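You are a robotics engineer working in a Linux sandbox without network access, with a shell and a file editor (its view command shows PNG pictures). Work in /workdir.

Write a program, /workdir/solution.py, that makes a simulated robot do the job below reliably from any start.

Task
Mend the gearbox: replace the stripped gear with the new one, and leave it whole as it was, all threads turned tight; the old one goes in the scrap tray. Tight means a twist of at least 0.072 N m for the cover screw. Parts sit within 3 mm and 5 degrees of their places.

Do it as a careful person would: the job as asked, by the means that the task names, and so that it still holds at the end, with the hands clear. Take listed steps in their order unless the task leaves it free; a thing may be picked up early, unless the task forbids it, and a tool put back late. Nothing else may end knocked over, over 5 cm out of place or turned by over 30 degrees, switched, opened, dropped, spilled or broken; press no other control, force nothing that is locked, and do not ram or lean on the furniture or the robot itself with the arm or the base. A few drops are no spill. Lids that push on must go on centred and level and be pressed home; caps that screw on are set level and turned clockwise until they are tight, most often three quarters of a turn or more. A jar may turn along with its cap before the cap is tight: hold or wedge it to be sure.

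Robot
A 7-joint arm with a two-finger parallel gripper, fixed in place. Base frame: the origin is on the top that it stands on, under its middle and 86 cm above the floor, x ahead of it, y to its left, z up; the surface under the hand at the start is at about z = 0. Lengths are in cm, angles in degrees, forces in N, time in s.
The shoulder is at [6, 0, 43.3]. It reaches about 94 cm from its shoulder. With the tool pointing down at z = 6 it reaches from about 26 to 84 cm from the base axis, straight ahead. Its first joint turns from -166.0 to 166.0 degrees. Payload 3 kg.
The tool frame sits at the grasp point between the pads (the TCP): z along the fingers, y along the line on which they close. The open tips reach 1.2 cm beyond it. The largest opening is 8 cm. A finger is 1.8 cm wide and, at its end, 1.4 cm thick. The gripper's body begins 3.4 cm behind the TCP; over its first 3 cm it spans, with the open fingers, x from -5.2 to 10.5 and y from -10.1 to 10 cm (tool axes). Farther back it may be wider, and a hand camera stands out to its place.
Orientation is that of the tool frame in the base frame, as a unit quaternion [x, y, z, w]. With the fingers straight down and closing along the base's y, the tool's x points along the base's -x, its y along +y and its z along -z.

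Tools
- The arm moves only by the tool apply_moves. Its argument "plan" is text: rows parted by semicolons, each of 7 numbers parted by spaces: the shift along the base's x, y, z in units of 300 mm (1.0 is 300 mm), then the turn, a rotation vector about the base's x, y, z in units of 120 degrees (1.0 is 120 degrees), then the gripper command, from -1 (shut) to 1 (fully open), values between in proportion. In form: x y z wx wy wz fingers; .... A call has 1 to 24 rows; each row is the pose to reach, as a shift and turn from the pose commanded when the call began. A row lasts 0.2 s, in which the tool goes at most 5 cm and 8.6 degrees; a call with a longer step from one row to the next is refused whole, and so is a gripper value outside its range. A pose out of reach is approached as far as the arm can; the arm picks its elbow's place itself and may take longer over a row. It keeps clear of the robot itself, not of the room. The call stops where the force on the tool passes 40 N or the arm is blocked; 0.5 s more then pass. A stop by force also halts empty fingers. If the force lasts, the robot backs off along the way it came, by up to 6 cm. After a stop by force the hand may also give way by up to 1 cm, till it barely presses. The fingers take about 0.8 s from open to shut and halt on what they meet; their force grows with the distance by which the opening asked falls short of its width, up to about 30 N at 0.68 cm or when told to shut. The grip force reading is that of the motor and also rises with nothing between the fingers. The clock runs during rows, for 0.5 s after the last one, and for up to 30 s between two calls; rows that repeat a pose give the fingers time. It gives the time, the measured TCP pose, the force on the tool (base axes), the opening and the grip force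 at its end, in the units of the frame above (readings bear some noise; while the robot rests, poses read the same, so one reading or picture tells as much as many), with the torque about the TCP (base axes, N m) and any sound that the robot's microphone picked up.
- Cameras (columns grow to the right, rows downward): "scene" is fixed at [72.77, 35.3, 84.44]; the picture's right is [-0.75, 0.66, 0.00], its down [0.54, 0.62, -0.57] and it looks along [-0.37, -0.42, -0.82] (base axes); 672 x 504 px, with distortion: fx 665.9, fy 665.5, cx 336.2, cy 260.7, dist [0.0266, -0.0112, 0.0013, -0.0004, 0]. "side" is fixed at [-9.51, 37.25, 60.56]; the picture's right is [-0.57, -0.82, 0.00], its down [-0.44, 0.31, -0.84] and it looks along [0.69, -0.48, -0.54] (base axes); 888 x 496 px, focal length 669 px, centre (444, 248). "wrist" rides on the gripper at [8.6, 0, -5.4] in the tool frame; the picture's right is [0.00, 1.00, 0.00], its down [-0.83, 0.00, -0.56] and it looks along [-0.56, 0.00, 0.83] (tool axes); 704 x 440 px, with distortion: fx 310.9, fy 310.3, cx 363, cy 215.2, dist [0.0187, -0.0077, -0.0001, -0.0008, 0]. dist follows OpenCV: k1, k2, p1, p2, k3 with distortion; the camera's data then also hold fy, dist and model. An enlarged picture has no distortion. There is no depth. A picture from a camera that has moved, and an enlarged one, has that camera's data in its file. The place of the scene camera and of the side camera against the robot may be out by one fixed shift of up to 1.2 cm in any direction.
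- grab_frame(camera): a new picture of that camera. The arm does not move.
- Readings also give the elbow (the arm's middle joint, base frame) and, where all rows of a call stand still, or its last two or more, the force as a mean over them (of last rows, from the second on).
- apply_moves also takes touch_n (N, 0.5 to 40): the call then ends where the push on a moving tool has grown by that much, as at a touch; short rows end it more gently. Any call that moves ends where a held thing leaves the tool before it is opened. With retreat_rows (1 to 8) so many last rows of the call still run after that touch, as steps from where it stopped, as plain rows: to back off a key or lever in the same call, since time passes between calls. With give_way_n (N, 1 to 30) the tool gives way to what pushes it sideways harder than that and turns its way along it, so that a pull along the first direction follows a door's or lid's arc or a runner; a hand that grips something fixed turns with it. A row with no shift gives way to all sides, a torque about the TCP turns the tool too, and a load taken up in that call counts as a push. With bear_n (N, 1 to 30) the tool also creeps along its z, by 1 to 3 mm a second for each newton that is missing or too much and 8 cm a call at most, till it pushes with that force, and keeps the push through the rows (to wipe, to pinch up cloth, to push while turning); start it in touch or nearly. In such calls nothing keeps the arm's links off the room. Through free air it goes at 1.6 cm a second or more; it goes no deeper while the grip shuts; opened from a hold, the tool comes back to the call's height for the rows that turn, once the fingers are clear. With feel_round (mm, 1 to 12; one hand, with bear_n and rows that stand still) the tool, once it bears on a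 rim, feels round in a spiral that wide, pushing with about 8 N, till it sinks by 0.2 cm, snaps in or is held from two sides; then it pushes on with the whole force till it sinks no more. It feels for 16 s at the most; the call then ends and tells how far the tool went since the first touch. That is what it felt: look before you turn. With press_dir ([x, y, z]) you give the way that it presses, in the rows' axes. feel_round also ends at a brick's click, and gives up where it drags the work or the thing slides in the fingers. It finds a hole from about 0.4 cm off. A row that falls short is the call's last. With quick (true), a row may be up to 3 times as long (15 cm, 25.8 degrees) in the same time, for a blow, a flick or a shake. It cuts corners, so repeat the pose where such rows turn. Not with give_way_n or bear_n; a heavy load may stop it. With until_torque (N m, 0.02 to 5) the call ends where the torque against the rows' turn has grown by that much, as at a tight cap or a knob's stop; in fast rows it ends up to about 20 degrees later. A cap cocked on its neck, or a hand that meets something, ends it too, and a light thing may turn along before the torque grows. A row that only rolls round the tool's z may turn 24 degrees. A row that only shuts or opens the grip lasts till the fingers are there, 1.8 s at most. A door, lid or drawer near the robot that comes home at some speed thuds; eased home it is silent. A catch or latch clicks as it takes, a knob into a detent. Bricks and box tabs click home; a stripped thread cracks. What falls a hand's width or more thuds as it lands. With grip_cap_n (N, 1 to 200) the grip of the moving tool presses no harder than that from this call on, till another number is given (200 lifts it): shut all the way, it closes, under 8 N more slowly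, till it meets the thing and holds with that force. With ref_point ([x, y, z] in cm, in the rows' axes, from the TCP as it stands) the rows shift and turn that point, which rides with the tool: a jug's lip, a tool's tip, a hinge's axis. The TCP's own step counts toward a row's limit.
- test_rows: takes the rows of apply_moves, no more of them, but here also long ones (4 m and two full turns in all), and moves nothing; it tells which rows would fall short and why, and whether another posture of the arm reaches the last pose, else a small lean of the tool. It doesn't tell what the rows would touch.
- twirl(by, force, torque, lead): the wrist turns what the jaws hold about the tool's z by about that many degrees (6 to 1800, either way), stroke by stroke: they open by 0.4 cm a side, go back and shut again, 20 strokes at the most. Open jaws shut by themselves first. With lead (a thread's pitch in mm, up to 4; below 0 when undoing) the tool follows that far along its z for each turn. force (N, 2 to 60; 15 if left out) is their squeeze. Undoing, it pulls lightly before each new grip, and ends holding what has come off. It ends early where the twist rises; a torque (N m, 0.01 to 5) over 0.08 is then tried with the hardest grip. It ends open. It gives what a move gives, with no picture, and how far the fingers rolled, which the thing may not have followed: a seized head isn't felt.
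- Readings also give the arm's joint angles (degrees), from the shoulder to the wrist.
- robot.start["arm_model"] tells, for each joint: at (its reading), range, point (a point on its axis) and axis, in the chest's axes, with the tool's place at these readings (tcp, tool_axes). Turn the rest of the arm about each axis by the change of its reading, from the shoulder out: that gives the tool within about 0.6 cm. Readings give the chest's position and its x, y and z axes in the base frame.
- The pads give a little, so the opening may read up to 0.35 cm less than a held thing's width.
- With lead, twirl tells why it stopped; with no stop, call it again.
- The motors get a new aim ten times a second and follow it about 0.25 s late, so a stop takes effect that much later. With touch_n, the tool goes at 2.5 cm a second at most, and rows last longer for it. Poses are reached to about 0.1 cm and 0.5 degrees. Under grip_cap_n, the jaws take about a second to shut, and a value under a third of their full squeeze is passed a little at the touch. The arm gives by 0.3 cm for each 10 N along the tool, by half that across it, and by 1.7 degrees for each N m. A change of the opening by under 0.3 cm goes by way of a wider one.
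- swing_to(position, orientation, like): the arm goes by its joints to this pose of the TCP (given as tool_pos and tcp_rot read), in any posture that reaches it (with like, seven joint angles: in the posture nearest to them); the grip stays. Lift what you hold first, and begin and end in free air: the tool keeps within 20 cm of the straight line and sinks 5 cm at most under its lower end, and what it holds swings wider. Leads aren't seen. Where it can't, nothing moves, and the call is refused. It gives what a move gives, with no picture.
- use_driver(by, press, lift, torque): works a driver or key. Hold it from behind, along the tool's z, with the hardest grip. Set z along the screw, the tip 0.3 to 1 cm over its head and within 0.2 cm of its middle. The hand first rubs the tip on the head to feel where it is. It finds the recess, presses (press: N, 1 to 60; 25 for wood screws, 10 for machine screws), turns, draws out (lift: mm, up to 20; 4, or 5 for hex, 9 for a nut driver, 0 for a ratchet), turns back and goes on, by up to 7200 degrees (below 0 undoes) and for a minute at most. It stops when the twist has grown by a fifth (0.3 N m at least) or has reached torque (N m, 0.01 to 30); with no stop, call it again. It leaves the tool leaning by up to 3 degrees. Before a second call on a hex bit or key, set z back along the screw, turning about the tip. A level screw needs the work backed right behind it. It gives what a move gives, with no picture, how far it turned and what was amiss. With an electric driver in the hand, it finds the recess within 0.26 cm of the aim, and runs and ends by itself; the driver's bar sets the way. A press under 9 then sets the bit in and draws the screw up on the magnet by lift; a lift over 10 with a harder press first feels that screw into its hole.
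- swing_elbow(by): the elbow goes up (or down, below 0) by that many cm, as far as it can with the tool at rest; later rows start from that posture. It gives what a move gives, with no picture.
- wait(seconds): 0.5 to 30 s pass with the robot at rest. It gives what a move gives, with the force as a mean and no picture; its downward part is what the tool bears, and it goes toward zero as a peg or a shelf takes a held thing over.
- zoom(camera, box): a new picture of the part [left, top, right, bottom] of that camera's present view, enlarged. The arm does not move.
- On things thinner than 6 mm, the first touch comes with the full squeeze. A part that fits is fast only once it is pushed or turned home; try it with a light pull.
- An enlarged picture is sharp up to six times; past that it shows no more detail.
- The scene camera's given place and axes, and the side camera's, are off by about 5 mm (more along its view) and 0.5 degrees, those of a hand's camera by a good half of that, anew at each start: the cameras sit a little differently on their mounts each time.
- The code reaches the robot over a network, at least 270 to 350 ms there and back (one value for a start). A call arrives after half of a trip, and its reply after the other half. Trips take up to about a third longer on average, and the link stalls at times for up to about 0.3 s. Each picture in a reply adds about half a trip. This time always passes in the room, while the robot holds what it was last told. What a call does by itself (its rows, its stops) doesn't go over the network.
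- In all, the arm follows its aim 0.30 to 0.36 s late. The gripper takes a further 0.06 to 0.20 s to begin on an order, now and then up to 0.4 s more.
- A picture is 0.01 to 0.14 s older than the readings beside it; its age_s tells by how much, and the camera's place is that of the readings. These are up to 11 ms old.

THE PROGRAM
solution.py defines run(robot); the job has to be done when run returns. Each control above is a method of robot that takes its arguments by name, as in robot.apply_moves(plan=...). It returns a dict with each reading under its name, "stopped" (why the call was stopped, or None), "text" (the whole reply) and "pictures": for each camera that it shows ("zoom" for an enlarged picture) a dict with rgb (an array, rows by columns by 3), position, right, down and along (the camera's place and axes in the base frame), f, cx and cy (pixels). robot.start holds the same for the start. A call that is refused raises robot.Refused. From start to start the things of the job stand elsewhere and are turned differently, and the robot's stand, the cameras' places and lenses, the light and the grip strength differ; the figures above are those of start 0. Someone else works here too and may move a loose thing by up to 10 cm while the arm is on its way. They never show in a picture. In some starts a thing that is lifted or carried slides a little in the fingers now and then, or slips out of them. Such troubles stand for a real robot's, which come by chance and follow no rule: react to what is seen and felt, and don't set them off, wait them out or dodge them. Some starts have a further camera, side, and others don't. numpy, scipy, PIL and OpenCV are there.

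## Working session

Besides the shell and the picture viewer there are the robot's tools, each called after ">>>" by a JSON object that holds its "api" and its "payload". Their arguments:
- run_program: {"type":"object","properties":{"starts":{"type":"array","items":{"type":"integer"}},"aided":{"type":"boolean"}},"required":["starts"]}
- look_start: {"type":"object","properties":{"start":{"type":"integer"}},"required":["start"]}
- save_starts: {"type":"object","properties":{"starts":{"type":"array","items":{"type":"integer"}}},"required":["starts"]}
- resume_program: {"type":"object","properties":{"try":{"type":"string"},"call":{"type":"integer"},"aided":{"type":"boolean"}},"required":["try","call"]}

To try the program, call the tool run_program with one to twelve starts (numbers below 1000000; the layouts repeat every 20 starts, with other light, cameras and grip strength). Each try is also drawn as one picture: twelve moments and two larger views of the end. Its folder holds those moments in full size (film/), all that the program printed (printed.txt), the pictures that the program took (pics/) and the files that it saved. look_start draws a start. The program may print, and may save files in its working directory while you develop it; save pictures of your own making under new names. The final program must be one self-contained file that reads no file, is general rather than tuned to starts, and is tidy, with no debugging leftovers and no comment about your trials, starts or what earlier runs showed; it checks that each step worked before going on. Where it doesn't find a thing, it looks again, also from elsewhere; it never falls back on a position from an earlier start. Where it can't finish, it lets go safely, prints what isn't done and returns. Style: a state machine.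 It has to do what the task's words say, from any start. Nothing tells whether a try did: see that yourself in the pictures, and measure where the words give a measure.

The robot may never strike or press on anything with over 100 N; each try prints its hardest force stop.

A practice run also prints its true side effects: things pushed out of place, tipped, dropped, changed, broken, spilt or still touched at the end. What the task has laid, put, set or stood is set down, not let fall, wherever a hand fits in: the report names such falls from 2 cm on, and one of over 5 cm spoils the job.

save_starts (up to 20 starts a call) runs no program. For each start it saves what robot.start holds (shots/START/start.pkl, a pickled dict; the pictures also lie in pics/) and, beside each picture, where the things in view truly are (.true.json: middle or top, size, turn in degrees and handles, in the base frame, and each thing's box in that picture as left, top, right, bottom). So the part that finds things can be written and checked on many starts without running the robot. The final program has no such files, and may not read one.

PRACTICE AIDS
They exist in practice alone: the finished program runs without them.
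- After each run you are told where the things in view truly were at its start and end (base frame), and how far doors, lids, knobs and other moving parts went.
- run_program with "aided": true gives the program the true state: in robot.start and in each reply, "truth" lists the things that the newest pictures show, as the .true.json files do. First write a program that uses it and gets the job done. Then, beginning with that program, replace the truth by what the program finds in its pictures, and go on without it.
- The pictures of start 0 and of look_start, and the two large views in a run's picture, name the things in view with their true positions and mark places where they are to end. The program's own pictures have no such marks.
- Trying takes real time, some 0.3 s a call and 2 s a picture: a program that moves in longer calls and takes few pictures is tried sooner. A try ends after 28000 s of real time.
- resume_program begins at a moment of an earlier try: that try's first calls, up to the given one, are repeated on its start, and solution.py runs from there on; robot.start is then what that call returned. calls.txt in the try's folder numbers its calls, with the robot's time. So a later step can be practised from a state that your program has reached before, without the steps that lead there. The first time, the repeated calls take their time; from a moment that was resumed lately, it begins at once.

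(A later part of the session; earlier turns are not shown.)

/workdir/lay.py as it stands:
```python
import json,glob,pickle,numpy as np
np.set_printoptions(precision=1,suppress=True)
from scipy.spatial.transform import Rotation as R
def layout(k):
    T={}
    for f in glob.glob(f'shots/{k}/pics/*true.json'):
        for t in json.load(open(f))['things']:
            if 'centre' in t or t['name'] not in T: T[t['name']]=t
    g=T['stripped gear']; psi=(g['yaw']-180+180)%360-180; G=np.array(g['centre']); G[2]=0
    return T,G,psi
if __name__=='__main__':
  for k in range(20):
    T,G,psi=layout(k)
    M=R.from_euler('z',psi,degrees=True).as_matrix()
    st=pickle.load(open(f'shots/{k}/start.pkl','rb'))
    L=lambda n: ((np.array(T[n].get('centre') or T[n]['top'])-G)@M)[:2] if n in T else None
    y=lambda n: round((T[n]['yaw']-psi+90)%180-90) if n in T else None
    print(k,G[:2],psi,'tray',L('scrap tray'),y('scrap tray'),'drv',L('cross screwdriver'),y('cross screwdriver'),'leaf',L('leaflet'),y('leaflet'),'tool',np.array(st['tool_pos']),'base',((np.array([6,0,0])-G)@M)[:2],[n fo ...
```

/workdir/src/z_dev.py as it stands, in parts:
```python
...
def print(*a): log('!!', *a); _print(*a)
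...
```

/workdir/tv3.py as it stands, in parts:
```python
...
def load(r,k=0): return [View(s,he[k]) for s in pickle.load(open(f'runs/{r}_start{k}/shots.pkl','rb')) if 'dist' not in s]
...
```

```bash
cd /workdir && cat src/b_vision.py; cat tv14.py ld.py
```

```text
def edge_field(image, blur):
    """The edges as complex numbers: the size, up to 1, is their strength, the angle twice that of their normal."""
    image = cv2.GaussianBlur(image, (0, 0), blur)
    slope = cv2.Sobel(image, cv2.CV_32F, 1, 0) + 1j * cv2.Sobel(image, cv2.CV_32F, 0, 1)
    return (slope ** 2).sum(-1) / (np.linalg.norm(slope, axis=-1) + 0.25 / blur) ** 2


class View:
    """A picture with its camera; error is the camera's shift and turn on its mount."""

    def __init__(self, picture, error=np.zeros(6)):
        self.picture = picture
        self.colour = np.log(picture["rgb"].astype(np.float32) + 12)
        self.correct(error)

    def correct(self, error):
        axes = np.array([self.picture[name] for name in ("right", "down", "along")]).T
        self.position = self.picture["position"] + axes @ error[:3]
        self.axes = axes @ Rotation.from_rotvec(error[3:], degrees=True).as_matrix()

    def project(self, points):
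        seen = (points - self.position) @ self.axes
        middle = [self.picture["cx"], self.picture["cy"]]
        return middle + self.picture["f"] * seen[..., :2] / np.maximum(seen[..., 2:], 0.01)

    def shows(self, point):
        pixel = self.project(point)
        return np.all((pixel > 10) & (pixel < np.array(self.colour.shape[1::-1]) - 10))

    def from_above(self, centre, pixels, step):
        """The level plane through centre in log colour, x along the rows, and which of it is in view."""
        line = np.arange(-pixels, pixels + 1) * step
        points = centre + np.stack(np.broadcast_arrays(line[None], line[:, None], 0.0), -1)
        where = np.clip(self.project(points), -9, 9999).astype(np.float32)
        inside = np.all((where >= 0) & (where <= np.array(self.colour.shape[1::-1]) - 1), -1)
        return cv2.remap(self.colour, where, None, cv2.INTER_CUBIC, borderMode=cv2.BORDER_REPLICATE), inside

    def tint(self, image, weights):
        """A mix of the log colours, counted from the picture's usual one."""
        return image @ weights - np.median(self.colour @ weights)

    def ring_map(self, centre, radius, pixels, step):
        """How well a level circle fits the picture's edges at each place round centre, from 0 to 1."""
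        half = int(radius / step) + 5
        blur = max(1.2, 0.045 * radius / step)
        image, inside = self.from_above(centre, pixels + half, step)
        edges = inside * edge_field(image, blur)
        line = np.arange(-half, half + 1)
        offset = line[None] + 1j * line[:, None]
        weight = np.exp(-0.5 * ((abs(offset) - radius / step) / 1.2) ** 2)
        ring = weight / weight.sum() * np.exp(2j * np.angle(offset))
        return sum(cv2.matchTemplate(part(edges).astype("f"), part(ring).astype("f"), cv2.TM_CCORR)
                   for part in (np.real, np.imag))

    def ring(self, centre, radius, reach):
        """The middle of the best circle near centre, and its fit."""
        step = max(0.015, radius / 60)
        pixels = int(reach / step) + 2
        fit = self.ring_map(centre, radius, pixels, step)
        row, column = np.add(np.unravel_index(fit[1:-1, 1:-1].argmax(), np.subtract(fit.shape, 2)), 1)
        shift = [np.clip((a - c) / min(2 * (a - 2 * b + c), -1e-9), -1, 1)
                 for a, b, c in (fit[row, column - 1:column + 2], fit[row - 1:row + 2, column])]
        return centre + step * np.array([column + shift[0] - pixels, row + shift[1] - pixels, 0]), fit[row, column]

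    def match(self, marks, guess, reach, spin=0.0):
        """The frame near guess in which the marks (u, v, z, radius) fit best, and their mean fit."""
        step = 0.03 if reach < 3 else 0.05
        pixels = int(reach / step)
        arm = max(np.hypot(u, v) for u, v, _, _ in marks)
        margin = int(arm * min(2, np.radians(spin)) / step) + 1
        maps = [self.ring_map(guess(*mark[:3]), mark[3], pixels + margin, step) for mark in marks]
        best = guess, -1.0
        for angle in steps(spin, np.degrees(1.5 * step / arm)):
            frame, total = Frame(guess.origin, guess.yaw + angle), 0
            for mark, fit in zip(marks, maps):
                column, row, _ = np.rint((frame(*mark[:3]) - guess(*mark[:3])) / step).astype(int) + margin
                total = total + fit[row:row + 2 * pixels + 1, column:column + 2 * pixels + 1] / len(marks)
            if total.max() > best[1]:
                best = Frame(peak(total, guess.origin, step), frame.yaw), total.max()
        return best

    def edges(self, blur, point):
        """The picture's edge field, smoothed over this many cm at the point's distance."""
        blur *= self.picture["f"] / max(5.0, (point - self.position) @ self.axes[:, 2])
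        field = edge_field(self.colour, blur)
        return cv2.GaussianBlur(np.dstack([field.real, field.imag]).astype("f"), (0, 0), 0.6 * blur)

    def line_fit(self, edges, line, origins):
        """How well the line runs along the edges, from each of the origins."""
        if len(origins) > 20000:
            return np.concatenate([self.line_fit(edges, line, half) for half in np.array_split(origins, 2)])
        pixels = self.project(origins[:, None] + line) @ [1, 1j]
        along = np.diff(pixels)
        middles = pixels[:, 1:] - along / 2
        seen = cv2.remap(edges, np.dstack([middles.real, middles.imag]).astype("f"), None, cv2.INTER_LINEAR) @ [1, 1j]
        return -(seen * along.conj() ** 2 / (abs(along) ** 2 + 1e-6)).real.mean(1)


def locate(views, outline, guess, reach, spin=0.0, allowed=None):
    """The frame within reach (x, y, z) and spin of guess in which the outline fits the views best, and the fit."""
    arm = np.linalg.norm((np.vstack(outline) @ guess.axes.T)[:, :2], axis=1).max()
    for step, blur in ((0.2, 0.15), (0.08, 0.1), (0.02, 0.08)):
        fields = [(view, view.edges(blur, guess.origin)) for view in views]
        origins = guess.origin + grid(reach, step)
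        origins = origins[allowed(origins)] if allowed else origins
        if not len(origins):
            return guess, 0.0
        best, swing = (guess, -1.0), np.degrees(2 * step / arm)
        for angle in steps(spin, swing):
            lines = [line @ (turn(angle) @ guess.axes).T for line in outline]
            fits = np.mean([view.line_fit(edges, line, origins) for view, edges in fields for line in lines], 0)
            if fits.max() > best[1]:
                best = Frame(origins[fits.argmax()], guess.yaw + angle, guess.lean), fits.max()
        guess, reach, spin, allowed = best[0], np.minimum(reach, step), min(spin, swing), None
    return best


def peak(scores, centre, step):
    row, column = np.subtract(np.unravel_index(scores.argmax(), scores.shape), len(scores) // 2)
    return centre + step * np.array([column, row, 0])


def match_patches(patches, centre, step, yaws):
    """The frame in which all rectangles (shade map, u, v, half length, half width) fit best, and the fit."""
    half = int(max(np.hypot(abs(u) + length, abs(v) + width) + 4 for _, u, v, length, width in patches) / step)
    line = np.arange(-half, half + 1) * step
    best = None, -1.0
    for yaw in yaws:
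        local = (line[None] + 1j * line[:, None]) * np.exp(-1j * np.radians(yaw))
        total = 1
        for shade, u, v, length, width in patches:
            outside = np.maximum(abs(local.real - u) - length, abs(local.imag - v) - width)
            body, band = outside <= 0, (outside > 0) & (outside < 2.5)
            shape = (body / body.sum() - band / band.sum()).astype("f")
            fit = cv2.filter2D(shade.astype("f"), -1, shape, borderType=cv2.BORDER_CONSTANT)
            total = total * np.maximum(fit, 0) ** (1 / len(patches))
        if total.max() > best[1]:
            best = Frame(peak(total, at_height(centre, 0), step), float(yaw)), total.max()
    return best


def spot_bench(views):
    """The bench frame, roughly, from the dark mat, the blue base, the white and the brass gear; and the fit."""
    step, pixels, shades, count = 0.7, 130, 0, 1
    for view in views:
        (low, inside), (middle, _), (high, _) = (view.from_above(z * UP, pixels, step) for z in (0.4, 1.8, 8.0))
        dark = cv2.morphologyEx(low.mean(-1), cv2.MORPH_BLACKHAT, np.ones((31, 31), np.uint8)) / 0.5
        blue = (view.tint(low, BLUE) - 0.15) / 0.2
        white = cv2.morphologyEx(middle.mean(-1), cv2.MORPH_TOPHAT, np.ones((9, 9), np.uint8)) / 0.7
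        gold = (view.tint(high, GOLD) - 0.15) / 0.3
        shades = shades + inside * np.clip([dark, blue, white, gold], 0, 1)
        count = count + inside
    boxes = (MAT_U, 0, *MAT_HALF), (0, 0, 9.9, 4.3), (*GEAR_PEG[:2], 1.8, 1.8), (BUSH_U, 0, 2, 2)
    patches = [(shade / count, *box) for shade, box in zip(shades, boxes)]
    return match_patches(patches, np.zeros(3), step, range(-180, 180, 3))


def spot_tray(view, centre, reach):
    """The red tray's frame and the fit."""
    step = 0.25
    image, inside = view.from_above(at_height(centre, 1.4), int(reach / step), step)
    red = inside * np.clip((view.tint(image, RED) - 0.15) / 0.15, 0, 1)
    return match_patches([(red, 0, 0, 6.3, 4.8)], centre, step, range(-90, 90, 3))


def spot_brass(views, centre, reach):
    """The brass gear's frame, whichever way it lies, and how well its shape covers the golden parts of the views."""
    shades = [np.clip((view.tint(view.colour, GOLD)[::2, ::2] - 0.2) / 0.15, 0, 1).astype("f") for view in views]

    def pose(numbers):
        """From the middle of the disc, the yaw and the lean."""
        return Frame(Frame(numbers[:3], *numbers[3:])(0, 0, -1.85), *numbers[3:])

    def misfit(numbers):
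        frame, fits = pose(numbers), []
        solids = [(frame.origin + corners @ frame.axes.T, golden) for corners, golden in BRASS_SOLIDS]
        for view, shade in zip(views, shades):
            shape = np.zeros(shade.shape, np.uint8)
            for corners, golden in solids[::1 if frame.local(view.position)[2] > 1.85 else -1]:
                cv2.fillConvexPoly(shape, cv2.convexHull(np.rint(view.project(corners) / 2).astype(np.int32)), golden)
            band = cv2.dilate(shape, np.ones((11, 11))) - shape
            fits.append(cv2.mean(shade, shape)[0] - cv2.mean(shade, band)[0])
        sunk = -min(corners[:, 2].min() for corners, _ in solids)
        return max(0, 0.2 * sunk) - np.mean(fits)

    points = at_height(centre, 5) + grid((reach, reach, 4), 0.4)
    votes = sum(map_coordinates(cv2.blur(shade, (21, 21)), view.project(points).T[::-1] / 2, order=0)
                for view, shade in zip(views, shades))
    likely, found = points[np.argsort(-votes)[:800:16]], []
    for leans in ((0, 45), (45, 90), (90, 130)):
        bounds = [*zip(points.min(0), points.max(0)), (-270, 270), leans]
        seeds = np.c_[likely, np.random.default_rng(0).uniform(*np.transpose(bounds[3:]), (len(likely), 2))]
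        best = differential_evolution(misfit, bounds, maxiter=60, init=seeds, seed=0, polish=False)
        found.append((pose(best.x), -best.fun))
    return max(found, key=lambda pair: pair[1])


def spot_gear(views, centres):
    """A white gear's frame, whichever way it lies with its upper face near one of the centres, and the fit."""
    def face(numbers):
        """From the middle of the face and its lean towards x and y."""
        return Frame(numbers[:3], heading(numbers[3:]), 20 * np.hypot(*numbers[3:]))

    def fit(line, frame, origins):
        return np.mean([view.line_fit(edges, line @ frame.axes.T, origins) for view, edges in fields], 0)

    def misfit(numbers, lines=(circle(2.17, 0), circle(0.2, 0.9))):
        return -np.average([fit(line, face(numbers), numbers[None, :3])[0] for line in lines], weights=(3, 1))

    fields, seeds = [(view, view.edges(0.15, centres.mean(0))) for view in views], []
    for lean in (np.zeros(2), *circle(1.4, 0)[:-1:3, :2]):
        fits = fit(circle(2.17, 0), face(np.r_[0, 0, 0, lean]), centres)
        seeds.append(np.r_[centres[fits.argmax()], lean])
    for blur in (0.15, 0.07):
        fields = [(view, view.edges(blur, centres.mean(0))) for view in views]
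        seeds = [minimize(misfit, seed, method="Nelder-Mead",
                          options={"initial_simplex": seed + 2 * blur * np.eye(6, 5), "maxfev": 250}).x for seed in seeds]
    best = min(seeds, key=misfit)
    upper = face(best)
    hub = fit(circle(0.5, 0.99), upper, upper.origin + grid((0.1, 0.1, 0.1), 0.05)).max()
    log('hub', hub)
    if hub > 0.4:
        return Frame(upper(0, 0, 0.99), upper.yaw + 180, 180 - upper.lean), -misfit(best)
    return Frame(upper(0, 0, -1.39), upper.yaw, upper.lean), -misfit(best)


def calibrate(views, bench):
    """The bench frame and the hand camera's error, from the bench's marks in several views."""
    unknown = np.r_[bench.origin[:2], bench.yaw, np.zeros(6)]
    spread = np.array([0.5, 0.5, 0.5, 0.3, 0.3, 0.3])

    def apply(unknown):
        for view in views:
            view.correct(unknown[3:])
        return Frame(at_height(unknown, 0), unknown[2])

    def misfit(unknown):
        frame = apply(unknown)
        return np.concatenate([view.project(frame(*mark[:3])) - pixel for view, mark, pixel in sightings]
                              + [0.5 * unknown[3:] / spread])

    for reach, spin, scale in ((2.5, 6.0, 3.0), (0.3, 0.5, 1.0), (0.1, 0.0, 0.7)):
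        bench, sightings = apply(unknown), []
        for view in views:
            marks = [mark for mark in BENCH_MARKS if view.shows(bench(*mark[:3]))]
            if len(marks) < 2:
                continue
            frame, _ = view.match(marks, bench, reach, spin)
            for mark in marks:
                middle, fit = view.ring(frame(*mark[:3]), mark[3], min(0.5, 0.1 + 0.3 * reach))
                if fit > 0.2:
                    sightings.append((view, mark, view.project(middle)))
        require(len(sightings) >= 8, "too few of the bench's marks were seen")
        solution = least_squares(misfit, unknown, loss="cauchy", f_scale=scale)
        unknown = solution.x
    agreed = np.linalg.norm(solution.fun[:-6].reshape(-1, 2), axis=1) < 2.0
    require(agreed.sum() >= 8, "the views of the bench disagree")
    return apply(unknown), unknown[3:]


from ld import *
import ld,time
ld.log=print
def cen(b,point,reach):
    p=at_height(point,1.7)+grid((reach,reach,0.3),0.3)
    return p
if __name__=='__main__':
  b,err=state('035_start1014')
  V=[View(pic(f'runs/035_start1014/pics/{n}_zoom.png'),err) for n in (294,297,299)]
  t=time.time(); f,fit=spot_gear(V,cen(b,b(19,4.5),15)); print(b.local(f(0,0,1.11)),wrap(f.yaw-b.yaw),f.lean,fit,time.time()-t)
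  V=[View(pic(f'runs/035_start1014/pics/{n}_zoom.png'),err) for n in (290,292)]
  t=time.time(); f,fit=spot_gear(V,cen(b,b(21,4.5),2)); print(b.local(f(0,0,1.11)),wrap(f.yaw-b.yaw),f.lean,fit,time.time()-t)
import json, pickle, numpy as np, cv2, glob, os
from PIL import Image
exec(open('/workdir/src/a_head.py').read()); exec(open('/workdir/src/b_vision.py').read())
np.set_printoptions(precision=2, suppress=True, linewidth=200)
def pic(path):
    d = json.load(open(path.replace('.png', '.json'))); d = {k: (np.array(v) if isinstance(v, list) else v) for k, v in d.items()}
    d['rgb'] = np.array(Image.open(path).convert('RGB')); return d
def state(run):
    n = max(int(os.path.basename(f)[6:-4]) for f in glob.glob(f'/workdir/runs/{run}/state_*.pkl'))
    d = pickle.load(open(f'/workdir/runs/{run}/state_{n}.pkl', 'rb')); return Frame(*d['bench']), d['error']
```

```bash
cd /workdir && cat tv13.py; ls shots | tr '\n' ' '; ls runs | tail -40 | tr '\n' ' '; cat > tv15.py <<'EOF'
from ld import *
rows={}
for f in glob.glob('shots/*/start.pkl')+glob.glob('runs/*/start.pkl'):
    k=int(f.split('/')[1].split('start')[-1])
    if k in rows: continue
    try: s=pickle.load(open(f,'rb'))
    except Exception as e: continue
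    rows[k]=(np.array(s['tool_pos']),np.array(s['joint angles']),s['tcp_rot'],np.array(s['elbow']))
for k in sorted(rows,key=lambda k:(k%20,k)):
    p,j,q,e=rows[k]; print(k%20,k,p.round(0),j.round(0),np.round(q,2),e.round(0))
EOF
python3 tv15.py
```

```text
import pickle,glob,numpy as np,os,sys
exec(open('solution.py').read())
from lay import layout
class R: pass
out=[]
for f in glob.glob('shots/*/start.pkl')+glob.glob('runs/03[5]*/start.pkl'):
    s=pickle.load(open(f,'rb')); r=R(); r.start=s; a=Arm(r)
    k=int(f.split('/')[1].split('start')[-1]); T,G,psi=layout(k%20); b=Frame(G,psi)
    res=[]
    for goal in (b(10,0,34),a.position):
        q0,q1=np.array(s['joint angles']),np.array([heading(goal-a.model['point'][1]),-20,0,150,0,50,0])
        P=[a.chain(q0+(q1-q0)*t) for t in np.linspace(0,1,21)]
        pts=np.array([p[0] for p in P]); el=np.array([p[2][3] for p in P])
        d=pts[-1]-pts[0]; t=np.clip((pts-pts[0])@d/(d@d+1e-6),0,1); dev=np.linalg.norm(pts-pts[0]-t[:,None]*d,axis=1).max()
        tilt=max(np.degrees(np.arccos(min(1,-p[1][2,2]))) for p in P)
        res+=[dev,min(pts[0,2],pts[-1,2])-pts[:,2].min(),tilt,b.local(pts)[:,1].min()-min(b.local(pts)[[0,-1],1]),b.local(el)[:,1].min(),np.abs(q1-q0).max()]
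    out.append((k,*res))
print(P[-1][0],P[-1][1],q1,a.model['point'][:2])
out=np.array(out); np.set_printoptions(precision=1,suppress=True,linewidth=200)
print('dev sink tilt toolv elbowv dq | in place')
print(out[np.argsort(-out[:,1])][:6]); print(out.min(0)); print(out.max(0))
0 1 10 11 12 120 13 14 141 15 16 162 17 18 183 19 2 204 225 246 267 288 3 309 330 351 372 393 4 414 435 456 477 498 5 519 6 7 8 9 030_start44 030_start46 030_start51 030_start52 030_start7 030_start8 031_start0 032_start0 033_start0 034_start1000 034_start1001 034_start1002 034_start1003 034_start1004 034_start1005 034_start1006 034_start1007 034_start1008 034_start1009 034_start1010 034_start1011 035_start1004 035_start1007 035_start1008 035_start1012 035_start1013 035_start1014 035_start1015 035_start1016 035_start1017 035_start1018 035_start1019 035_start1022 036_start1014 037_start1003 037_start1005 037_start1007 037_start1012 037_start1018 037_start435 0 0 [ 44. -20.  35.] [ 15. -18. -43. 146. -16.  48. -16.] [0. 1. 0. 0.] [ 4. -6. 75.]
0 120 [43. 26. 35.] [ 33. -11.   1. 143.   0.  48.  34.] [0. 1. 0. 0.] [ 8.  1. 76.]
1 1 [47. 30. 29.] [ 36.   5.   1. 134.  -0.  40.  37.] [0. 1. 0. 0.] [15.  7. 74.]
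1 21 [ 47. -25.  32.] [-31.  -3.  -0. 140.   0.  43. -31.] [0. 1. 0. 0.] [12. -3. 76.]
1 41 [ 28. -26.  37.] [-49. -33.  -1. 160.  -0.  53. -49.] [0. 1. 0. 0.] [-1.  8. 74.]
1 141 [ 30. -27.  32.] [-49. -23.  -0. 160.  -0.  42. -49.] [0. 1. 0. 0.] [ 3.  3. 75.]
2 2 [ 29. -29.  29.] [-51. -17.  -0. 160.  -0.  37. -51.] [0. 1. 0. 0.] [ 5.  1. 76.]
2 22 [47. 26. 29.] [ 32.   1.   0. 140.   0.  39.  32.] [0. 1. 0. 0.] [14.  4. 74.]
2 162 [43.  7. 36.] [  9. -25.   1. 156.   1.  50.  10.] [0. 1. 0. 0.] [ 0. -1. 75.]
2 1022 [ 42. -29.  32.] [-38.  -5.  -1. 142.  -0.  43. -39.] [0. 1. 0. 0.] [10. -3. 76.]
3 3 [ 41. -20.  33.] [-30. -16.  -0. 153.  -0.  43. -30.] [0. 1. 0. 0.] [ 5.  0. 76.]
3 23 [48. -7. 29.] [ 23.  -8. -34. 150.  -7.  36.  -4.] [0. 1. 0. 0.] [10. -3. 76.]
3 183 [48.  0. 32.] [  1. -12.   0. 149.   0.  42.   1.] [0. 1. 0. 0.] [ 8.  0. 76.]
3 1003 [ 34. -24.  37.] [-40. -28.  -1. 156.  -0.  52. -40.] [0. 1. 0. 0.] [-0.  5. 75.]
4 4 [54. -0. 34.] [  8.  -4.  -9. 138.  -1.  46.   0.] [0. 1. 0. 0.] [12. -0. 75.]
4 24 [47. 13. 34.] [ 15. -14.   2. 148.   1.  46.  17.] [0. 1. 0. 0.] [ 7.  0. 76.]
4 44 [ 40. -27.  36.] [ 13. -21. -51. 144. -21.  51. -22.] [ 0.  1. -0.  0.] [ 1. -8. 75.]
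4 204 [50. -3. 31.] [  9.  -8. -13. 147.  -3.  40.  -2.] [0. 1. 0. 0.] [10. -1. 76.]
4 1004 [48.  7. 38.] [  8. -17.   2. 146.   1.  51.  10.] [0. 1. 0. 0.] [ 4. -0. 76.]
5 5 [44.  5. 36.] [  5. -23.   3. 154.   1.  48.   6.] [0. 1. 0. 0.] [ 1. -0. 75.]
5 25 [ 41. -25.  37.] [ 10. -21. -45. 144. -19.  53. -21.] [0. 1. 0. 0.] [ 1. -7. 75.]
5 225 [48. -6. 35.] [ -3. -14.  -5. 147.  -2.  47.  -7.] [0. 1. 0. 0.] [ 6. -1. 76.]
5 1005 [46.  9. 37.] [ 11. -20.   2. 150.   1.  51.  12.] [0. 1. 0. 0.] [ 3. -0. 76.]
6 6 [43. -6. 37.] [ -8. -27.  -0. 156.  -0.  51.  -8.] [0. 1. 0. 0.] [-1.  1. 75.]
6 26 [ 25. -23.  39.] [ -5. -60. -43. 162. -38.  74. -18.] [ 0.  1. -0.  0.] [-19.  -3.  64.]
6 46 [48.  3. 34.] [  1. -14.   2. 148.   1.  46.   3.] [0. 1. 0. 0.] [ 7.  0. 76.]
6 246 [50. 26. 31.] [ 30.   3.  -0. 134.   0.  43.  30.] [0. 1. 0. 0.] [14.  5. 74.]
7 7 [ 7. 39. 39.] [ 69. -27.  19. 151.  10.  56.  80.] [0. 1. 0. 0.] [ 1. -6. 75.]
7 267 [ 6. 46. 31.] [ 73.  -5.  16. 144.   2.  40.  88.] [ 0.  1.  0. -0.] [ 5.  5. 76.]
7 1007 [25. 22. 40.] [  7. -59.  40. 162.  35.  73.  19.] [0. 1. 0. 0.] [-19.   2.  65.]
8 8 [ 42. -25.  31.] [-32.  -8.  -2. 148.  -0.  40. -34.] [0. 1. 0. 0.] [ 9. -2. 76.]
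8 288 [48. -5. 33.] [  5. -12. -12. 149.  -4.  43.  -4.] [0. 1. 0. 0.] [ 7. -2. 76.]
8 1008 [ 24. -24.  35.] [-14. -52. -43. 167. -38.  62. -24.] [0. 1. 0. 0.] [-16.  -1.  67.]
9 9 [ 3. 49. 37.] [ 58.  -7.  36. 136.   5.  50.  90.] [0. 1. 0. 0.] [ 3.  5. 76.]
9 29 [27. 40. 32.] [ 59.  -6.   3. 144.   0.  42.  62.] [0. 1. 0. 0.] [ 8.  4. 76.]
9 309 [17. 53. 38.] [ 78.   2.   1. 123.   0.  54.  79.] [0. 1. 0. 0.] [ 8.  9. 74.]
10 10 [ 1. 38. 31.] [ 66. -19.  33. 157.  16.  41.  86.] [0. 1. 0. 0.] [ 0. -2. 75.]
10 30 [30. 27. 38.] [ 48. -31.   1. 157.   0.  54.  48.] [0. 1. 0. 0.] [-0. -7. 75.]
10 330 [25. 41. 37.] [ 63. -11.   2. 141.   1.  50.  65.] [0. 1. 0. 0.] [ 6.  2. 76.]
11 11 [48. -9. 32.] [ 17. -12. -30. 149.  -9.  42.  -5.] [0. 1. 0. 0.] [ 8. -4. 76.]
11 31 [ 34. -23.  38.] [-38. -30.  -0. 156.  -0.  54. -38.] [0. 1. 0. 0.] [-1.  5. 75.]
11 51 [48. 26. 36.] [ 30.  -3.   2. 134.   0.  49.  32.] [0. 1. 0. 0.] [12.  4. 75.]
11 351 [ 47. -12.  30.] [ 25. -10. -43. 150. -11.  38.  -8.] [0. 1. 0. 0.] [ 9. -5. 75.]
12 12 [35. 28. 38.] [ 42. -22.   2. 150.   1.  52.  43.] [0. 1. 0. 0.] [ 3. -3. 76.]
12 32 [ 21. -26.  32.] [-27. -43. -39. 169. -33.  52. -36.] [0. 1. 0. 0.] [-11.   3.  71.]
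12 52 [47. 30. 36.] [ 36.  -1.   1. 132.   0.  49.  36.] [0. 1. 0. 0.] [12.  4. 75.]
12 372 [ 46. -16.  30.] [ 25. -12. -49. 149. -14.  39. -12.] [0. 1. 0. 0.] [ 7. -6. 76.]
12 1012 [45. 34. 34.] [ 40.   0.   2. 132.   0.  48.  41.] [0. 1. 0. 0.] [12.  6. 75.]
13 13 [ 48. -10.  34.] [  4. -14. -18. 148.  -6.  45.  -9.] [0. 1. 0. 0.] [ 6. -2. 76.]
13 33 [ 30. -26.  35.] [-47. -28.  -0. 159.  -0.  48. -48.] [0. 1. 0. 0.] [ 1.  6. 75.]
13 393 [ 44. -20.  31.] [ 37. -20. -66. 148. -27.  44.  -8.] [0. 1. 0. 0.] [  4. -11.  74.]
13 1013 [ 29. -26.  40.] [-47. -34.  -0. 157.  -0.  58. -47.] [0. 1. 0. 0.] [-2.  8. 74.]
14 14 [ 43. -23.  30.] [-32.  -7.  -0. 149.  -0.  38. -32.] [0. 1. 0. 0.] [10. -2. 76.]
14 414 [ 44. -19.  32.] [ 18. -15. -46. 148. -15.  44. -16.] [0. 1. 0. 0.] [ 5. -6. 75.]
14 1014 [48. -8. 35.] [ -1. -15. -10. 147.  -3.  47.  -8.] [0. 1. 0. 0.] [ 6. -2. 76.]
15 15 [17. 47. 39.] [ 73.  -8.   3. 134.   1.  54.  76.] [0. 1. 0. 0.] [ 7.  3. 76.]
15 35 [ 1. 48. 31.] [ 96.  -0.   0. 139.   0.  41.  96.] [0. 1. 0. 0.] [ 5.  8. 75.]
15 435 [-25.  50.  30.] [  9. -49. 103. 114.  54.  65.  88.] [0. 1. 0. 0.] [-20.   4.  63.]
15 1015 [10. 50. 33.] [ 83.  -1.   3. 136.   0.  45.  86.] [0. 1. 0. 0.] [ 7.  8. 75.]
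16 16 [ 45. -19.  30.] [ 24. -12. -51. 149. -15.  40. -15.] [0. 1. 0. 0.] [ 7. -6. 75.]
16 456 [47. 12. 34.] [ 14. -13.   3. 148.   1.  46.  16.] [0. 1. 0. 0.] [ 7.  1. 76.]
16 1016 [43. 23. 39.] [ 30. -17.   2. 143.   1.  54.  32.] [0. 1. 0. 0.] [ 5. -0. 76.]
17 17 [ 7. 47. 32.] [ 73.  -4.  16. 142.   2.  42.  87.] [ 0.  1.  0. -0.] [ 5.  6. 76.]
17 477 [-5. 47. 40.] [ 34. -21.  66. 132.  22.  58.  86.] [0. 1. 0. 0.] [-5.  2. 74.]
17 1017 [29. 29. 30.] [ 50. -17.   2. 160.   1.  37.  51.] [0. 1. 0. 0.] [ 5. -1. 76.]
18 18 [-9. 42. 38.] [ 77. -17.  32. 143.  11.  52. 101.] [0. 1. 0. 0.] [ 1. -1. 76.]
18 498 [-5. 48. 38.] [ 64.  -7.  38. 134.   6.  52.  99.] [0. 1. 0. 0.] [ 3.  4. 76.]
18 1018 [-30.  47.  38.] [ 17. -42.  97. 109.  45.  71.  98.] [0. 1. 0. 0.] [-17.   1.  66.]
19 19 [43. 22. 36.] [ 30. -14.   2. 146.   1.  48.  31.] [0. 1. 0. 0.] [ 6.  0. 76.]
19 519 [47. 12. 33.] [ 14. -12.   2. 149.   1.  43.  16.] [0. 1. 0. 0.] [ 8.  1. 76.]
19 1019 [42.  2. 39.] [ 19. -33. -15. 155. -10.  57.  12.] [0. 1. 0. 0.] [-3. -6. 74.]
```

```bash
cd /workdir && head -30 runs/037_start1018/log.txt | cut -c1-330; echo; head -12 runs/035_start1018/log.txt | cut -c1-330; python3 - <<'EOF'
import pickle
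s=pickle.load(open('/workdir/runs/037_start1018/start.pkl','rb'))
print(s['arm_model']); print(s['text'])
EOF
```

```text
== find the gearbox call 0
!! Trouble: it found no way there; nothing moved.
  1 7.1 apply  [-30.18  47.14  38.3 ] y0 j7 98 el44 F [-0.2, -0.1, -0.6] T -0.02 w 8.01 0.10  
== look around call 1
!! Trouble: it found no way there; nothing moved.
  2 8.8 apply  [-30.18  47.14  38.3 ] y0 j7 98 el44 F [0.5, 0.1, -0.5] T 0.01 w 8.01 0.00  
== look around call 2
  3 11.3 swing  [-20.13  41.42  51.44] y26 j7 79 el29 F [0.0, -1.0, -1.3] T 0.04 w 8.01 0.20  
!! Trouble: it found no way there; nothing moved.
!! Trouble: row 1 steps farther than a row can; nothing moved.
!! Trouble: row 1 steps farther than a row can; nothing moved.
== look around call 3
!! Trouble: it found no way there; nothing moved.
!! Trouble: row 1 steps farther than a row can; nothing moved.
!! Trouble: row 1 steps farther than a row can; nothing moved.
== look around call 3
!! Trouble: it found no way there; nothing moved.
!! Trouble: row 1 steps farther than a row can; nothing moved.
!! Trouble: row 1 steps farther than a row can; nothing moved.
== look around call 3
!! Trouble: it found no way there; nothing moved.
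!! Trouble: row 1 steps farther than a row can; nothing moved.
!! Trouble: row 1 steps farther than a row can; nothing moved.
!! Trouble: row 1 steps farther than a row can; nothing moved.
!! Not done: look around, undo the far screw, undo the near screw, lift the cover, lay the cover aside, lift the brass gear, park the brass gear, lift the stripped gear, scrap the stripped gear, fetch the new gear, fit the new gear, fetch the brass gear, fit the brass gear, fetch the cover, fit the cover, tighten the far screw, 

== find the gearbox call 0
  1 6.9 apply  [-30.18  47.15  38.3 ] y0 j7 98 el44 F [-0.2, -0.1, -0.6] T -0.02 w 8.01 0.10  
  2 10.6 apply  [-11.73  57.05  34.98] y46 j7 19 el89 F [0.4, -0.5, 0.3] T 0.01 w 8.01 0.00  {'out of reach, approached as far as the arm can': "row 8 (row 8: the arm would meet the robot's body; short by 1.7 cm and 4.0 degrees)"}
!! Trouble: a move was stopped (out of reach).
  3 12.0 apply  [-11.73  57.05  34.97] y46 j7 19 el89 F [0.0, -1.1, -1.2] T 0.04 w 8.01 0.20  
== look around call 3
  4 13.4 apply  [-11.73  57.05  34.97] y46 j7 19 el89 F [-0.6, -0.7, -0.6] T 0.01 w 8.01 0.10  
  5 15.9 apply  [ 6.63 46.42 35.78] y69 j7 -32 el102 F [1.1, 0.7, 0.0] T 0.01 w 8.01 0.10  {'out of reach, approached as far as the arm can': "row 8 (row 8: the arm would meet the robot's body; short by 2.6 cm and 3.0 degrees)"}
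!! Trouble: a move was stopped (out of reach).
  6 17.3 apply  [ 6.65 46.42 35.77] y69 j7 -32 el102 F [-0.4, -0.5, 0.1] T 0.01 w 8.01 0.00  
== look around call 6
  7 18.6 apply  [ 6.64 46.42 35.77] y69 j7 -32 el102 F [-0.1, 1.2, 0.1] T 0.01 w 8.01 0.20  
{'at': [16.72, -42.37, 97.22, 109.33, 45.0, 71.03, 98.44], 'range': [[-164.0, 164.0], [-99.0, 99.0], [-164.0, 164.0], [6.0, 174.0], [-164.0, 164.0], [-33.0, 179.0], [-209.0, 119.0]], 'point': [[6.0, 0.0, 0.0], [6.0, 0.0, 0.0], [-14.4, -6.13, 23.35], [-17.48, 1.49, 22.65], [-28.89, 38.43, 15.71], [-28.89, 38.43, 15.71], [-30.19, 47.14, 5.01]], 'axis': [[0.0, 0.0, 1.0], [-0.2876, 0.9577, 0.0], [-0.6455, -0.1939, 0.7388], [-0.6658, -0.3312, -0.6686], [-0.1395, 0.9355, -0.3245], [-0.9891, -0.1474, 0.0003], [-0.0004, 0.0006, -1.0]], 'slides': [False, False, False, False, False, False, False], 'tcp': [-30.19, 47.15, -4.99], 'tool_axes': [[-1.0, -0.0005, 0.0004], [-0.0005, 1.0, 0.0006], [-0.0004, 0.0006, -1.0]]}
clock: 0.0
tool_pos: [-30.17, 47.15, 38.3]
tcp_rot: [0.0, 1.0, 0.0, 0.0]
force: [0.0, -0.4, -0.4]
ft_torque: [0.0, 0.02, -0.01]
gripper_width: 8.01
finger_force: 0.0
joint angles: [16.7, -42.4, 97.2, 109.3, 45.0, 71.0, 98.4]
elbow: [-17.43, 1.46, 65.78]
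chest position: [0.01, -0.01, 43.31]
chest axes: [[1.0, -0.0002, 0.0], [0.0002, 1.0, 0.0], [0.0, 0.0, 1.0]]
```

>>> {"api": "save_starts", "payload": {"starts": [2007,2009,2010,2015,2017,2018,2027,2029,2030,2035,2037,2038,2047,2049,2050,2055,2057,2058,2067,2069]}}

```text
shots/2007: start.pkl, pics/000_scene.true.json, pics/000_wrist.true.json, pics/000_side.true.json
shots/2009: start.pkl, pics/000_scene.true.json, pics/000_wrist.true.json, pics/000_side.true.json
shots/2010: start.pkl, pics/000_scene.true.json, pics/000_wrist.true.json, pics/000_side.true.json
shots/2015: start.pkl, pics/000_scene.true.json, pics/000_wrist.true.json, pics/000_side.true.json
shots/2017: start.pkl, pics/000_scene.true.json, pics/000_wrist.true.json, pics/000_side.true.json
shots/2018: start.pkl, pics/000_scene.true.json, pics/000_wrist.true.json, pics/000_side.true.json
shots/2027: start.pkl, pics/000_scene.true.json, pics/000_wrist.true.json, pics/000_side.true.json
shots/2029: start.pkl, pics/000_scene.true.json, pics/000_wrist.true.json, pics/000_side.true.json
shots/2030: start.pkl, pics/000_scene.true.json, pics/000_wrist.true.json, pics/000_side.true.json
shots/2035: start.pkl, pics/000_scene.true.json, pics/000_wrist.true.json, pics/000_side.true.json
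shots/2037: start.pkl, pics/000_scene.true.json, pics/000_wrist.true.json, pics/000_side.true.json
shots/2038: start.pkl, pics/000_scene.true.json, pics/000_wrist.true.json, pics/000_side.true.json
shots/2047: start.pkl, pics/000_scene.true.json, pics/000_wrist.true.json, pics/000_side.true.json
shots/2049: start.pkl, pics/000_scene.true.json, pics/000_wrist.true.json, pics/000_side.true.json
shots/2050: start.pkl, pics/000_scene.true.json, pics/000_wrist.true.json, pics/000_side.true.json
shots/2055: start.pkl, pics/000_scene.true.json, pics/000_wrist.true.json, pics/000_side.true.json
shots/2057: start.pkl, pics/000_scene.true.json, pics/000_wrist.true.json, pics/000_side.true.json
shots/2058: start.pkl, pics/000_scene.true.json, pics/000_wrist.true.json, pics/000_side.true.json
shots/2067: start.pkl, pics/000_scene.true.json, pics/000_wrist.true.json, pics/000_side.true.json
shots/2069: start.pkl, pics/000_scene.true.json, pics/000_wrist.true.json, pics/000_side.true.json
```

>>> {"api": "save_starts", "payload": {"starts": [2070,2075,2077,2078,2087,2089,2090,2095,2097,2098,2107,2109,2110,2115,2117,2118,2127,2135,2137,2138]}}

```text
shots/2070: start.pkl, pics/000_scene.true.json, pics/000_wrist.true.json, pics/000_side.true.json
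shots/2075: start.pkl, pics/000_scene.true.json, pics/000_wrist.true.json, pics/000_side.true.json
shots/2077: start.pkl, pics/000_scene.true.json, pics/000_wrist.true.json, pics/000_side.true.json
shots/2078: start.pkl, pics/000_scene.true.json, pics/000_wrist.true.json, pics/000_side.true.json
shots/2087: start.pkl, pics/000_scene.true.json, pics/000_wrist.true.json, pics/000_side.true.json
shots/2089: start.pkl, pics/000_scene.true.json, pics/000_wrist.true.json, pics/000_side.true.json
shots/2090: start.pkl, pics/000_scene.true.json, pics/000_wrist.true.json, pics/000_side.true.json
shots/2095: start.pkl, pics/000_scene.true.json, pics/000_wrist.true.json, pics/000_side.true.json
shots/2097: start.pkl, pics/000_scene.true.json, pics/000_wrist.true.json, pics/000_side.true.json
shots/2098: start.pkl, pics/000_scene.true.json, pics/000_wrist.true.json, pics/000_side.true.json
shots/2107: start.pkl, pics/000_scene.true.json, pics/000_wrist.true.json, pics/000_side.true.json
shots/2109: start.pkl, pics/000_scene.true.json, pics/000_wrist.true.json, pics/000_side.true.json
shots/2110: start.pkl, pics/000_scene.true.json, pics/000_wrist.true.json, pics/000_side.true.json
shots/2115: start.pkl, pics/000_scene.true.json, pics/000_wrist.true.json, pics/000_side.true.json
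shots/2117: start.pkl, pics/000_scene.true.json, pics/000_wrist.true.json, pics/000_side.true.json
shots/2118: start.pkl, pics/000_scene.true.json, pics/000_wrist.true.json, pics/000_side.true.json
shots/2127: start.pkl, pics/000_scene.true.json, pics/000_wrist.true.json, pics/000_side.true.json
shots/2135: start.pkl, pics/000_scene.true.json, pics/000_wrist.true.json, pics/000_side.true.json
shots/2137: start.pkl, pics/000_scene.true.json, pics/000_wrist.true.json, pics/000_side.true.json
shots/2138: start.pkl, pics/000_scene.true.json, pics/000_wrist.true.json, pics/000_side.true.json
```

>>> {"api": "save_starts", "payload": {"starts": [2000,2001,2002,2003,2004,2005,2006,2008,2011,2012,2013,2014,2016,2019,2025,2028,2045,2048,2032,2034]}}

```text
shots/2000: start.pkl, pics/000_scene.true.json, pics/000_wrist.true.json, pics/000_side.true.json
shots/2001: start.pkl, pics/000_scene.true.json, pics/000_wrist.true.json, pics/000_side.true.json
shots/2002: start.pkl, pics/000_scene.true.json, pics/000_wrist.true.json, pics/000_side.true.json
shots/2003: start.pkl, pics/000_scene.true.json, pics/000_wrist.true.json, pics/000_side.true.json
shots/2004: start.pkl, pics/000_scene.true.json, pics/000_wrist.true.json, pics/000_side.true.json
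shots/2005: start.pkl, pics/000_scene.true.json, pics/000_wrist.true.json, pics/000_side.true.json
shots/2006: start.pkl, pics/000_scene.true.json, pics/000_wrist.true.json, pics/000_side.true.json
shots/2008: start.pkl, pics/000_scene.true.json, pics/000_wrist.true.json, pics/000_side.true.json
shots/2011: start.pkl, pics/000_scene.true.json, pics/000_wrist.true.json, pics/000_side.true.json
shots/2012: start.pkl, pics/000_scene.true.json, pics/000_wrist.true.json, pics/000_side.true.json
shots/2013: start.pkl, pics/000_scene.true.json, pics/000_wrist.true.json, pics/000_side.true.json
shots/2014: start.pkl, pics/000_scene.true.json, pics/000_wrist.true.json, pics/000_side.true.json
shots/2016: start.pkl, pics/000_scene.true.json, pics/000_wrist.true.json, pics/000_side.true.json
shots/2019: start.pkl, pics/000_scene.true.json, pics/000_wrist.true.json, pics/000_side.true.json
shots/2025: start.pkl, pics/000_scene.true.json, pics/000_wrist.true.json, pics/000_side.true.json
shots/2028: start.pkl, pics/000_scene.true.json, pics/000_wrist.true.json, pics/000_side.true.json
shots/2045: start.pkl, pics/000_scene.true.json, pics/000_wrist.true.json, pics/000_side.true.json
shots/2048: start.pkl, pics/000_scene.true.json, pics/000_wrist.true.json, pics/000_side.true.json
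shots/2032: start.pkl, pics/000_scene.true.json, pics/000_wrist.true.json, pics/000_side.true.json
shots/2034: start.pkl, pics/000_scene.true.json, pics/000_wrist.true.json, pics/000_side.true.json
```

```bash
cd /workdir && python3 tv15.py | awk '$2>=2000' | sed 's/\[ *0\. *1\. *-\?0\. *-\?0\. *\]//' ; ls shots/2007/pics; cat lay.py
```

```text
0 2000 [50.  5. 31.] [  4.  -7.   3. 146.   0.  40.   7.]  [10.  1. 76.]
1 2001 [46. 17. 37.] [ 21. -15.   2. 146.   1.  50.  22.]  [ 5.  0. 76.]
2 2002 [ 30. -28.  34.] [-47. -24.  -2. 158.  -1.  47. -48.]  [ 2.  4. 76.]
3 2003 [42.  6. 36.] [ 10. -26.  -1. 157.  -0.  49.  10.]  [-0. -1. 75.]
4 2004 [54.  7. 38.] [  4.  -7.   4. 134.   1.  53.   8.]  [11.  1. 76.]
5 2005 [ 24. -30.  33.] [-58. -26.  -1. 162.  -1.  44. -59.]  [ 2.  6. 75.]
5 2025 [39. 26. 38.] [ 36. -19.   2. 146.   1.  53.  38.]  [ 4. -1. 76.]
5 2045 [ 48. -10.  29.] [ 24.  -9. -38. 150.  -9.  37.  -6.]  [ 9. -4. 75.]
6 2006 [43. -1. 34.] [ -2. -23.  -0. 158.  -0.  45.  -2.]  [ 1.  0. 76.]
7 2007 [-5. 39. 32.] [ 72. -18.  35. 153.  15.  42.  95.]  [ 1. -2. 76.]
7 2027 [-17.  46.  32.] [121.   2.  -4. 134.   0.  44. 116.]  [ 2.  9. 75.]
7 2047 [28. 46. 40.] [ 62.  -4.   3. 129.   0.  55.  64.]  [ 8.  5. 75.]
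7 2067 [ 6. 41. 39.] [ 69. -24.  21. 147.  10.  55.  82.]  [ 1. -4. 75.]
7 2087 [-33.  45.  32.] [  63.   51.   80.  113.  -55.   68. -195.]  [10. 26. 62.]
7 2107 [28. 30. 31.] [ 52. -19.   2. 159.   1.  39.  53.]  [ 4. -2. 76.]
7 2127 [-3. 53. 36.] [102.   2.  -2. 127.   0.  51. 100.]  [ 4.  9. 75.]
8 2008 [ 44. -20.  32.] [-27. -10.  -0. 148.   0.  42. -27.]  [ 9. -1. 76.]
8 2028 [ 45. -25.  33.] [-33.  -6.   0. 142.   0.  44. -33.]  [10. -2. 76.]
8 2048 [48. -1. 30.] [  6.  -8.  -8. 150.  -2.  38.  -0.]  [10. -1. 76.]
9 2009 [24. 42. 36.] [ 65. -10.   2. 141.   1.  49.  67.]  [ 7.  2. 76.]
9 2029 [22. 32. 35.] [ 63. -26.   1. 159.   1.  47.  63.]  [ 3. -6. 75.]
9 2049 [-30.  38.  34.] [ 36. -38.  91. 127.  45.  61. 102.]  [-15.  -5.  68.]
9 2069 [14. 48. 36.] [ 77.  -5.   4. 136.   0.  49.  81.]  [ 7.  6. 75.]
9 2089 [28. 39. 31.] [ 57.  -5.   3. 145.   0.  40.  60.]  [ 9.  5. 75.]
9 2109 [-5. 41. 37.] [ 74. -19.  31. 147.  13.  50.  96.]  [ 1. -3. 76.]
10 2010 [ 6. 38. 31.] [ 67. -18.  25. 158.  12.  40.  82.]  [ 2. -1. 76.]
10 2030 [-15.  38.  40.] [ 45. -46.  66. 139.  44.  70.  85.]  [-14.  -9.  68.]
10 2050 [ 4. 51. 37.] [ 88.  -1.   4. 130.   0.  51.  92.]  [ 6.  8. 75.]
10 2070 [16. 41. 30.] [ 74. -10.   2. 150.   1.  39.  76.]  [ 7.  3. 76.]
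10 2090 [-24.  34.  35.] [  37.   57.  103.  137.  -58.   74. -187.]  [21. 22. 62.]
10 2110 [25. 38. 33.] [ 62. -12.   2. 149.   0.  44.  63.]  [ 6.  1. 76.]
11 2011 [43. -2. 35.] [ -2. -25.  -0. 158.  -0.  47.  -2.]  [ 0.  0. 75.]
12 2012 [ 43. -22.  34.] [ 18. -18. -49. 147. -18.  47. -17.]  [ 3. -7. 75.]
12 2032 [ 42. -15.  29.] [-22. -12.  -1. 156.  -0.  36. -23.]  [ 8. -1. 76.]
13 2013 [42. 13. 35.] [ 18. -23.   3. 155.   1.  48.  20.]  [ 2. -1. 76.]
14 2014 [ 31. -27.  33.] [-47. -24.  -0. 159.  -0.  45. -47.]  [ 2.  4. 76.]
14 2034 [ 43. -29.  32.] [-38.  -3.  -0. 141.   0.  42. -38.]  [11. -4. 75.]
15 2015 [23. 31. 36.] [ 60. -29.   1. 159.   0.  50.  60.]  [ 2. -7. 75.]
15 2035 [30. 38. 31.] [ 54.  -5.   4. 145.   1.  40.  57.]  [ 8.  4. 75.]
15 2055 [26. 21. 33.] [  7. -52.  47. 169.  42.  60.  16.]  [-16.   4.  67.]
15 2075 [ 7. 44. 37.] [ 65. -15.  24. 143.   8.  51.  83.]  [ 2.  1. 76.]
15 2095 [-30.  47.  32.] [ 14. -47. 102. 112.  51.  66.  95.]  [-19.   2.  64.]
15 2115 [-32.  46.  34.] [ 17. -47. 100. 111.  50.  69.  98.]  [-19.   1.  64.]
15 2135 [-27.  49.  32.] [ 11. -46. 102. 113.  51.  66.  92.]  [-19.   3.  64.]
16 2016 [ 31. -27.  35.] [-47. -25.  -1. 157.  -0.  48. -48.]  [ 2.  4. 75.]
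17 2017 [-2. 48. 29.] [102.   3.  -3. 138.   0.  39.  99.]  [ 4. 10. 75.]
17 2037 [20. 50. 37.] [ 74.  -1.   1. 129.   0.  52.  75.]  [ 8.  7. 75.]
17 2057 [-34.  44.  36.] [ 20. -46.  98. 109.  49.  71. 102.]  [-19.  -1.  65.]
17 2077 [29. 29. 29.] [ 50. -16.   1. 160.   1.  36.  51.]  [ 5. -0. 76.]
17 2097 [20. 39. 31.] [ 69. -11.   2. 151.   0.  40.  70.]  [ 6.  2. 76.]
17 2117 [16. 44. 29.] [ 76.  -3.   2. 146.   0.  37.  78.]  [ 8.  7. 75.]
17 2137 [28. 30. 36.] [ 50. -26.   3. 156.   2.  50.  52.]  [ 2. -4. 75.]
18 2018 [29. 39. 30.] [ 58.  -4.   2. 145.   0.  39.  60.]  [ 9.  5. 75.]
18 2038 [27. 31. 37.] [ 52. -27.   3. 155.   2.  52.  54.]  [ 1. -5. 75.]
18 2058 [21. 45. 38.] [ 68.  -9.   3. 136.   1.  53.  71.]  [ 6.  3. 76.]
18 2078 [10. 51. 40.] [ 76.  -4.   9. 129.   1.  55.  85.]  [ 6.  6. 75.]
18 2098 [29. 39. 33.] [ 57.  -7.   3. 144.   0.  43.  59.]  [ 8.  3. 76.]
18 2118 [27. 30. 38.] [ 54. -28.   1. 155.   1.  53.  54.]  [ 1. -6. 75.]
18 2138 [-12.  53.  33.] [126.   9. -17. 123.   4.  48. 106.]  [ 1. 12. 73.]
19 2019 [48. -8. 29.] [ 23.  -8. -35. 150.  -8.  36.  -5.]  [10. -3. 75.]
000_scene.json
000_scene.png
000_scene.true.json
000_side.json
000_side.png
000_side.true.json
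000_wrist.json
000_wrist.png
000_wrist.true.json
import json,glob,pickle,numpy as np
np.set_printoptions(precision=1,suppress=True)
from scipy.spatial.transform import Rotation as R
def layout(k):
    T={}
    for f in glob.glob(f'shots/{k}/pics/*true.json'):
        for t in json.load(open(f))['things']:
            if 'centre' in t or t['name'] not in T: T[t['name']]=t
    g=T['stripped gear']; psi=(g['yaw']-180+180)%360-180; G=np.array(g['centre']); G[2]=0
    return T,G,psi
if __name__=='__main__':
  for k in range(20):
    T,G,psi=layout(k)
    M=R.from_euler('z',psi,degrees=True).as_matrix()
    st=pickle.load(open(f'shots/{k}/start.pkl','rb'))
    L=lambda n: ((np.array(T[n].get('centre') or T[n]['top'])-G)@M)[:2] if n in T else None
    y=lambda n: round((T[n]['yaw']-psi+90)%180-90) if n in T else None
    print(k,G[:2],psi,'tray',L('scrap tray'),y('scrap tray'),'drv',L('cross screwdriver'),y('cross screwdriver'),'leaf',L('leaflet'),y('leaflet'),'tool',np.array(st['tool_pos']),'base',((np.array([6,0,0])-G)@M)[:2],[n for n in T if n not in('stripped gear','scrap tray','cross screwdriver','leaflet','black gear','new gear','brass output gear','gearbox cover','cover screw')],len(st['pictures']))
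```

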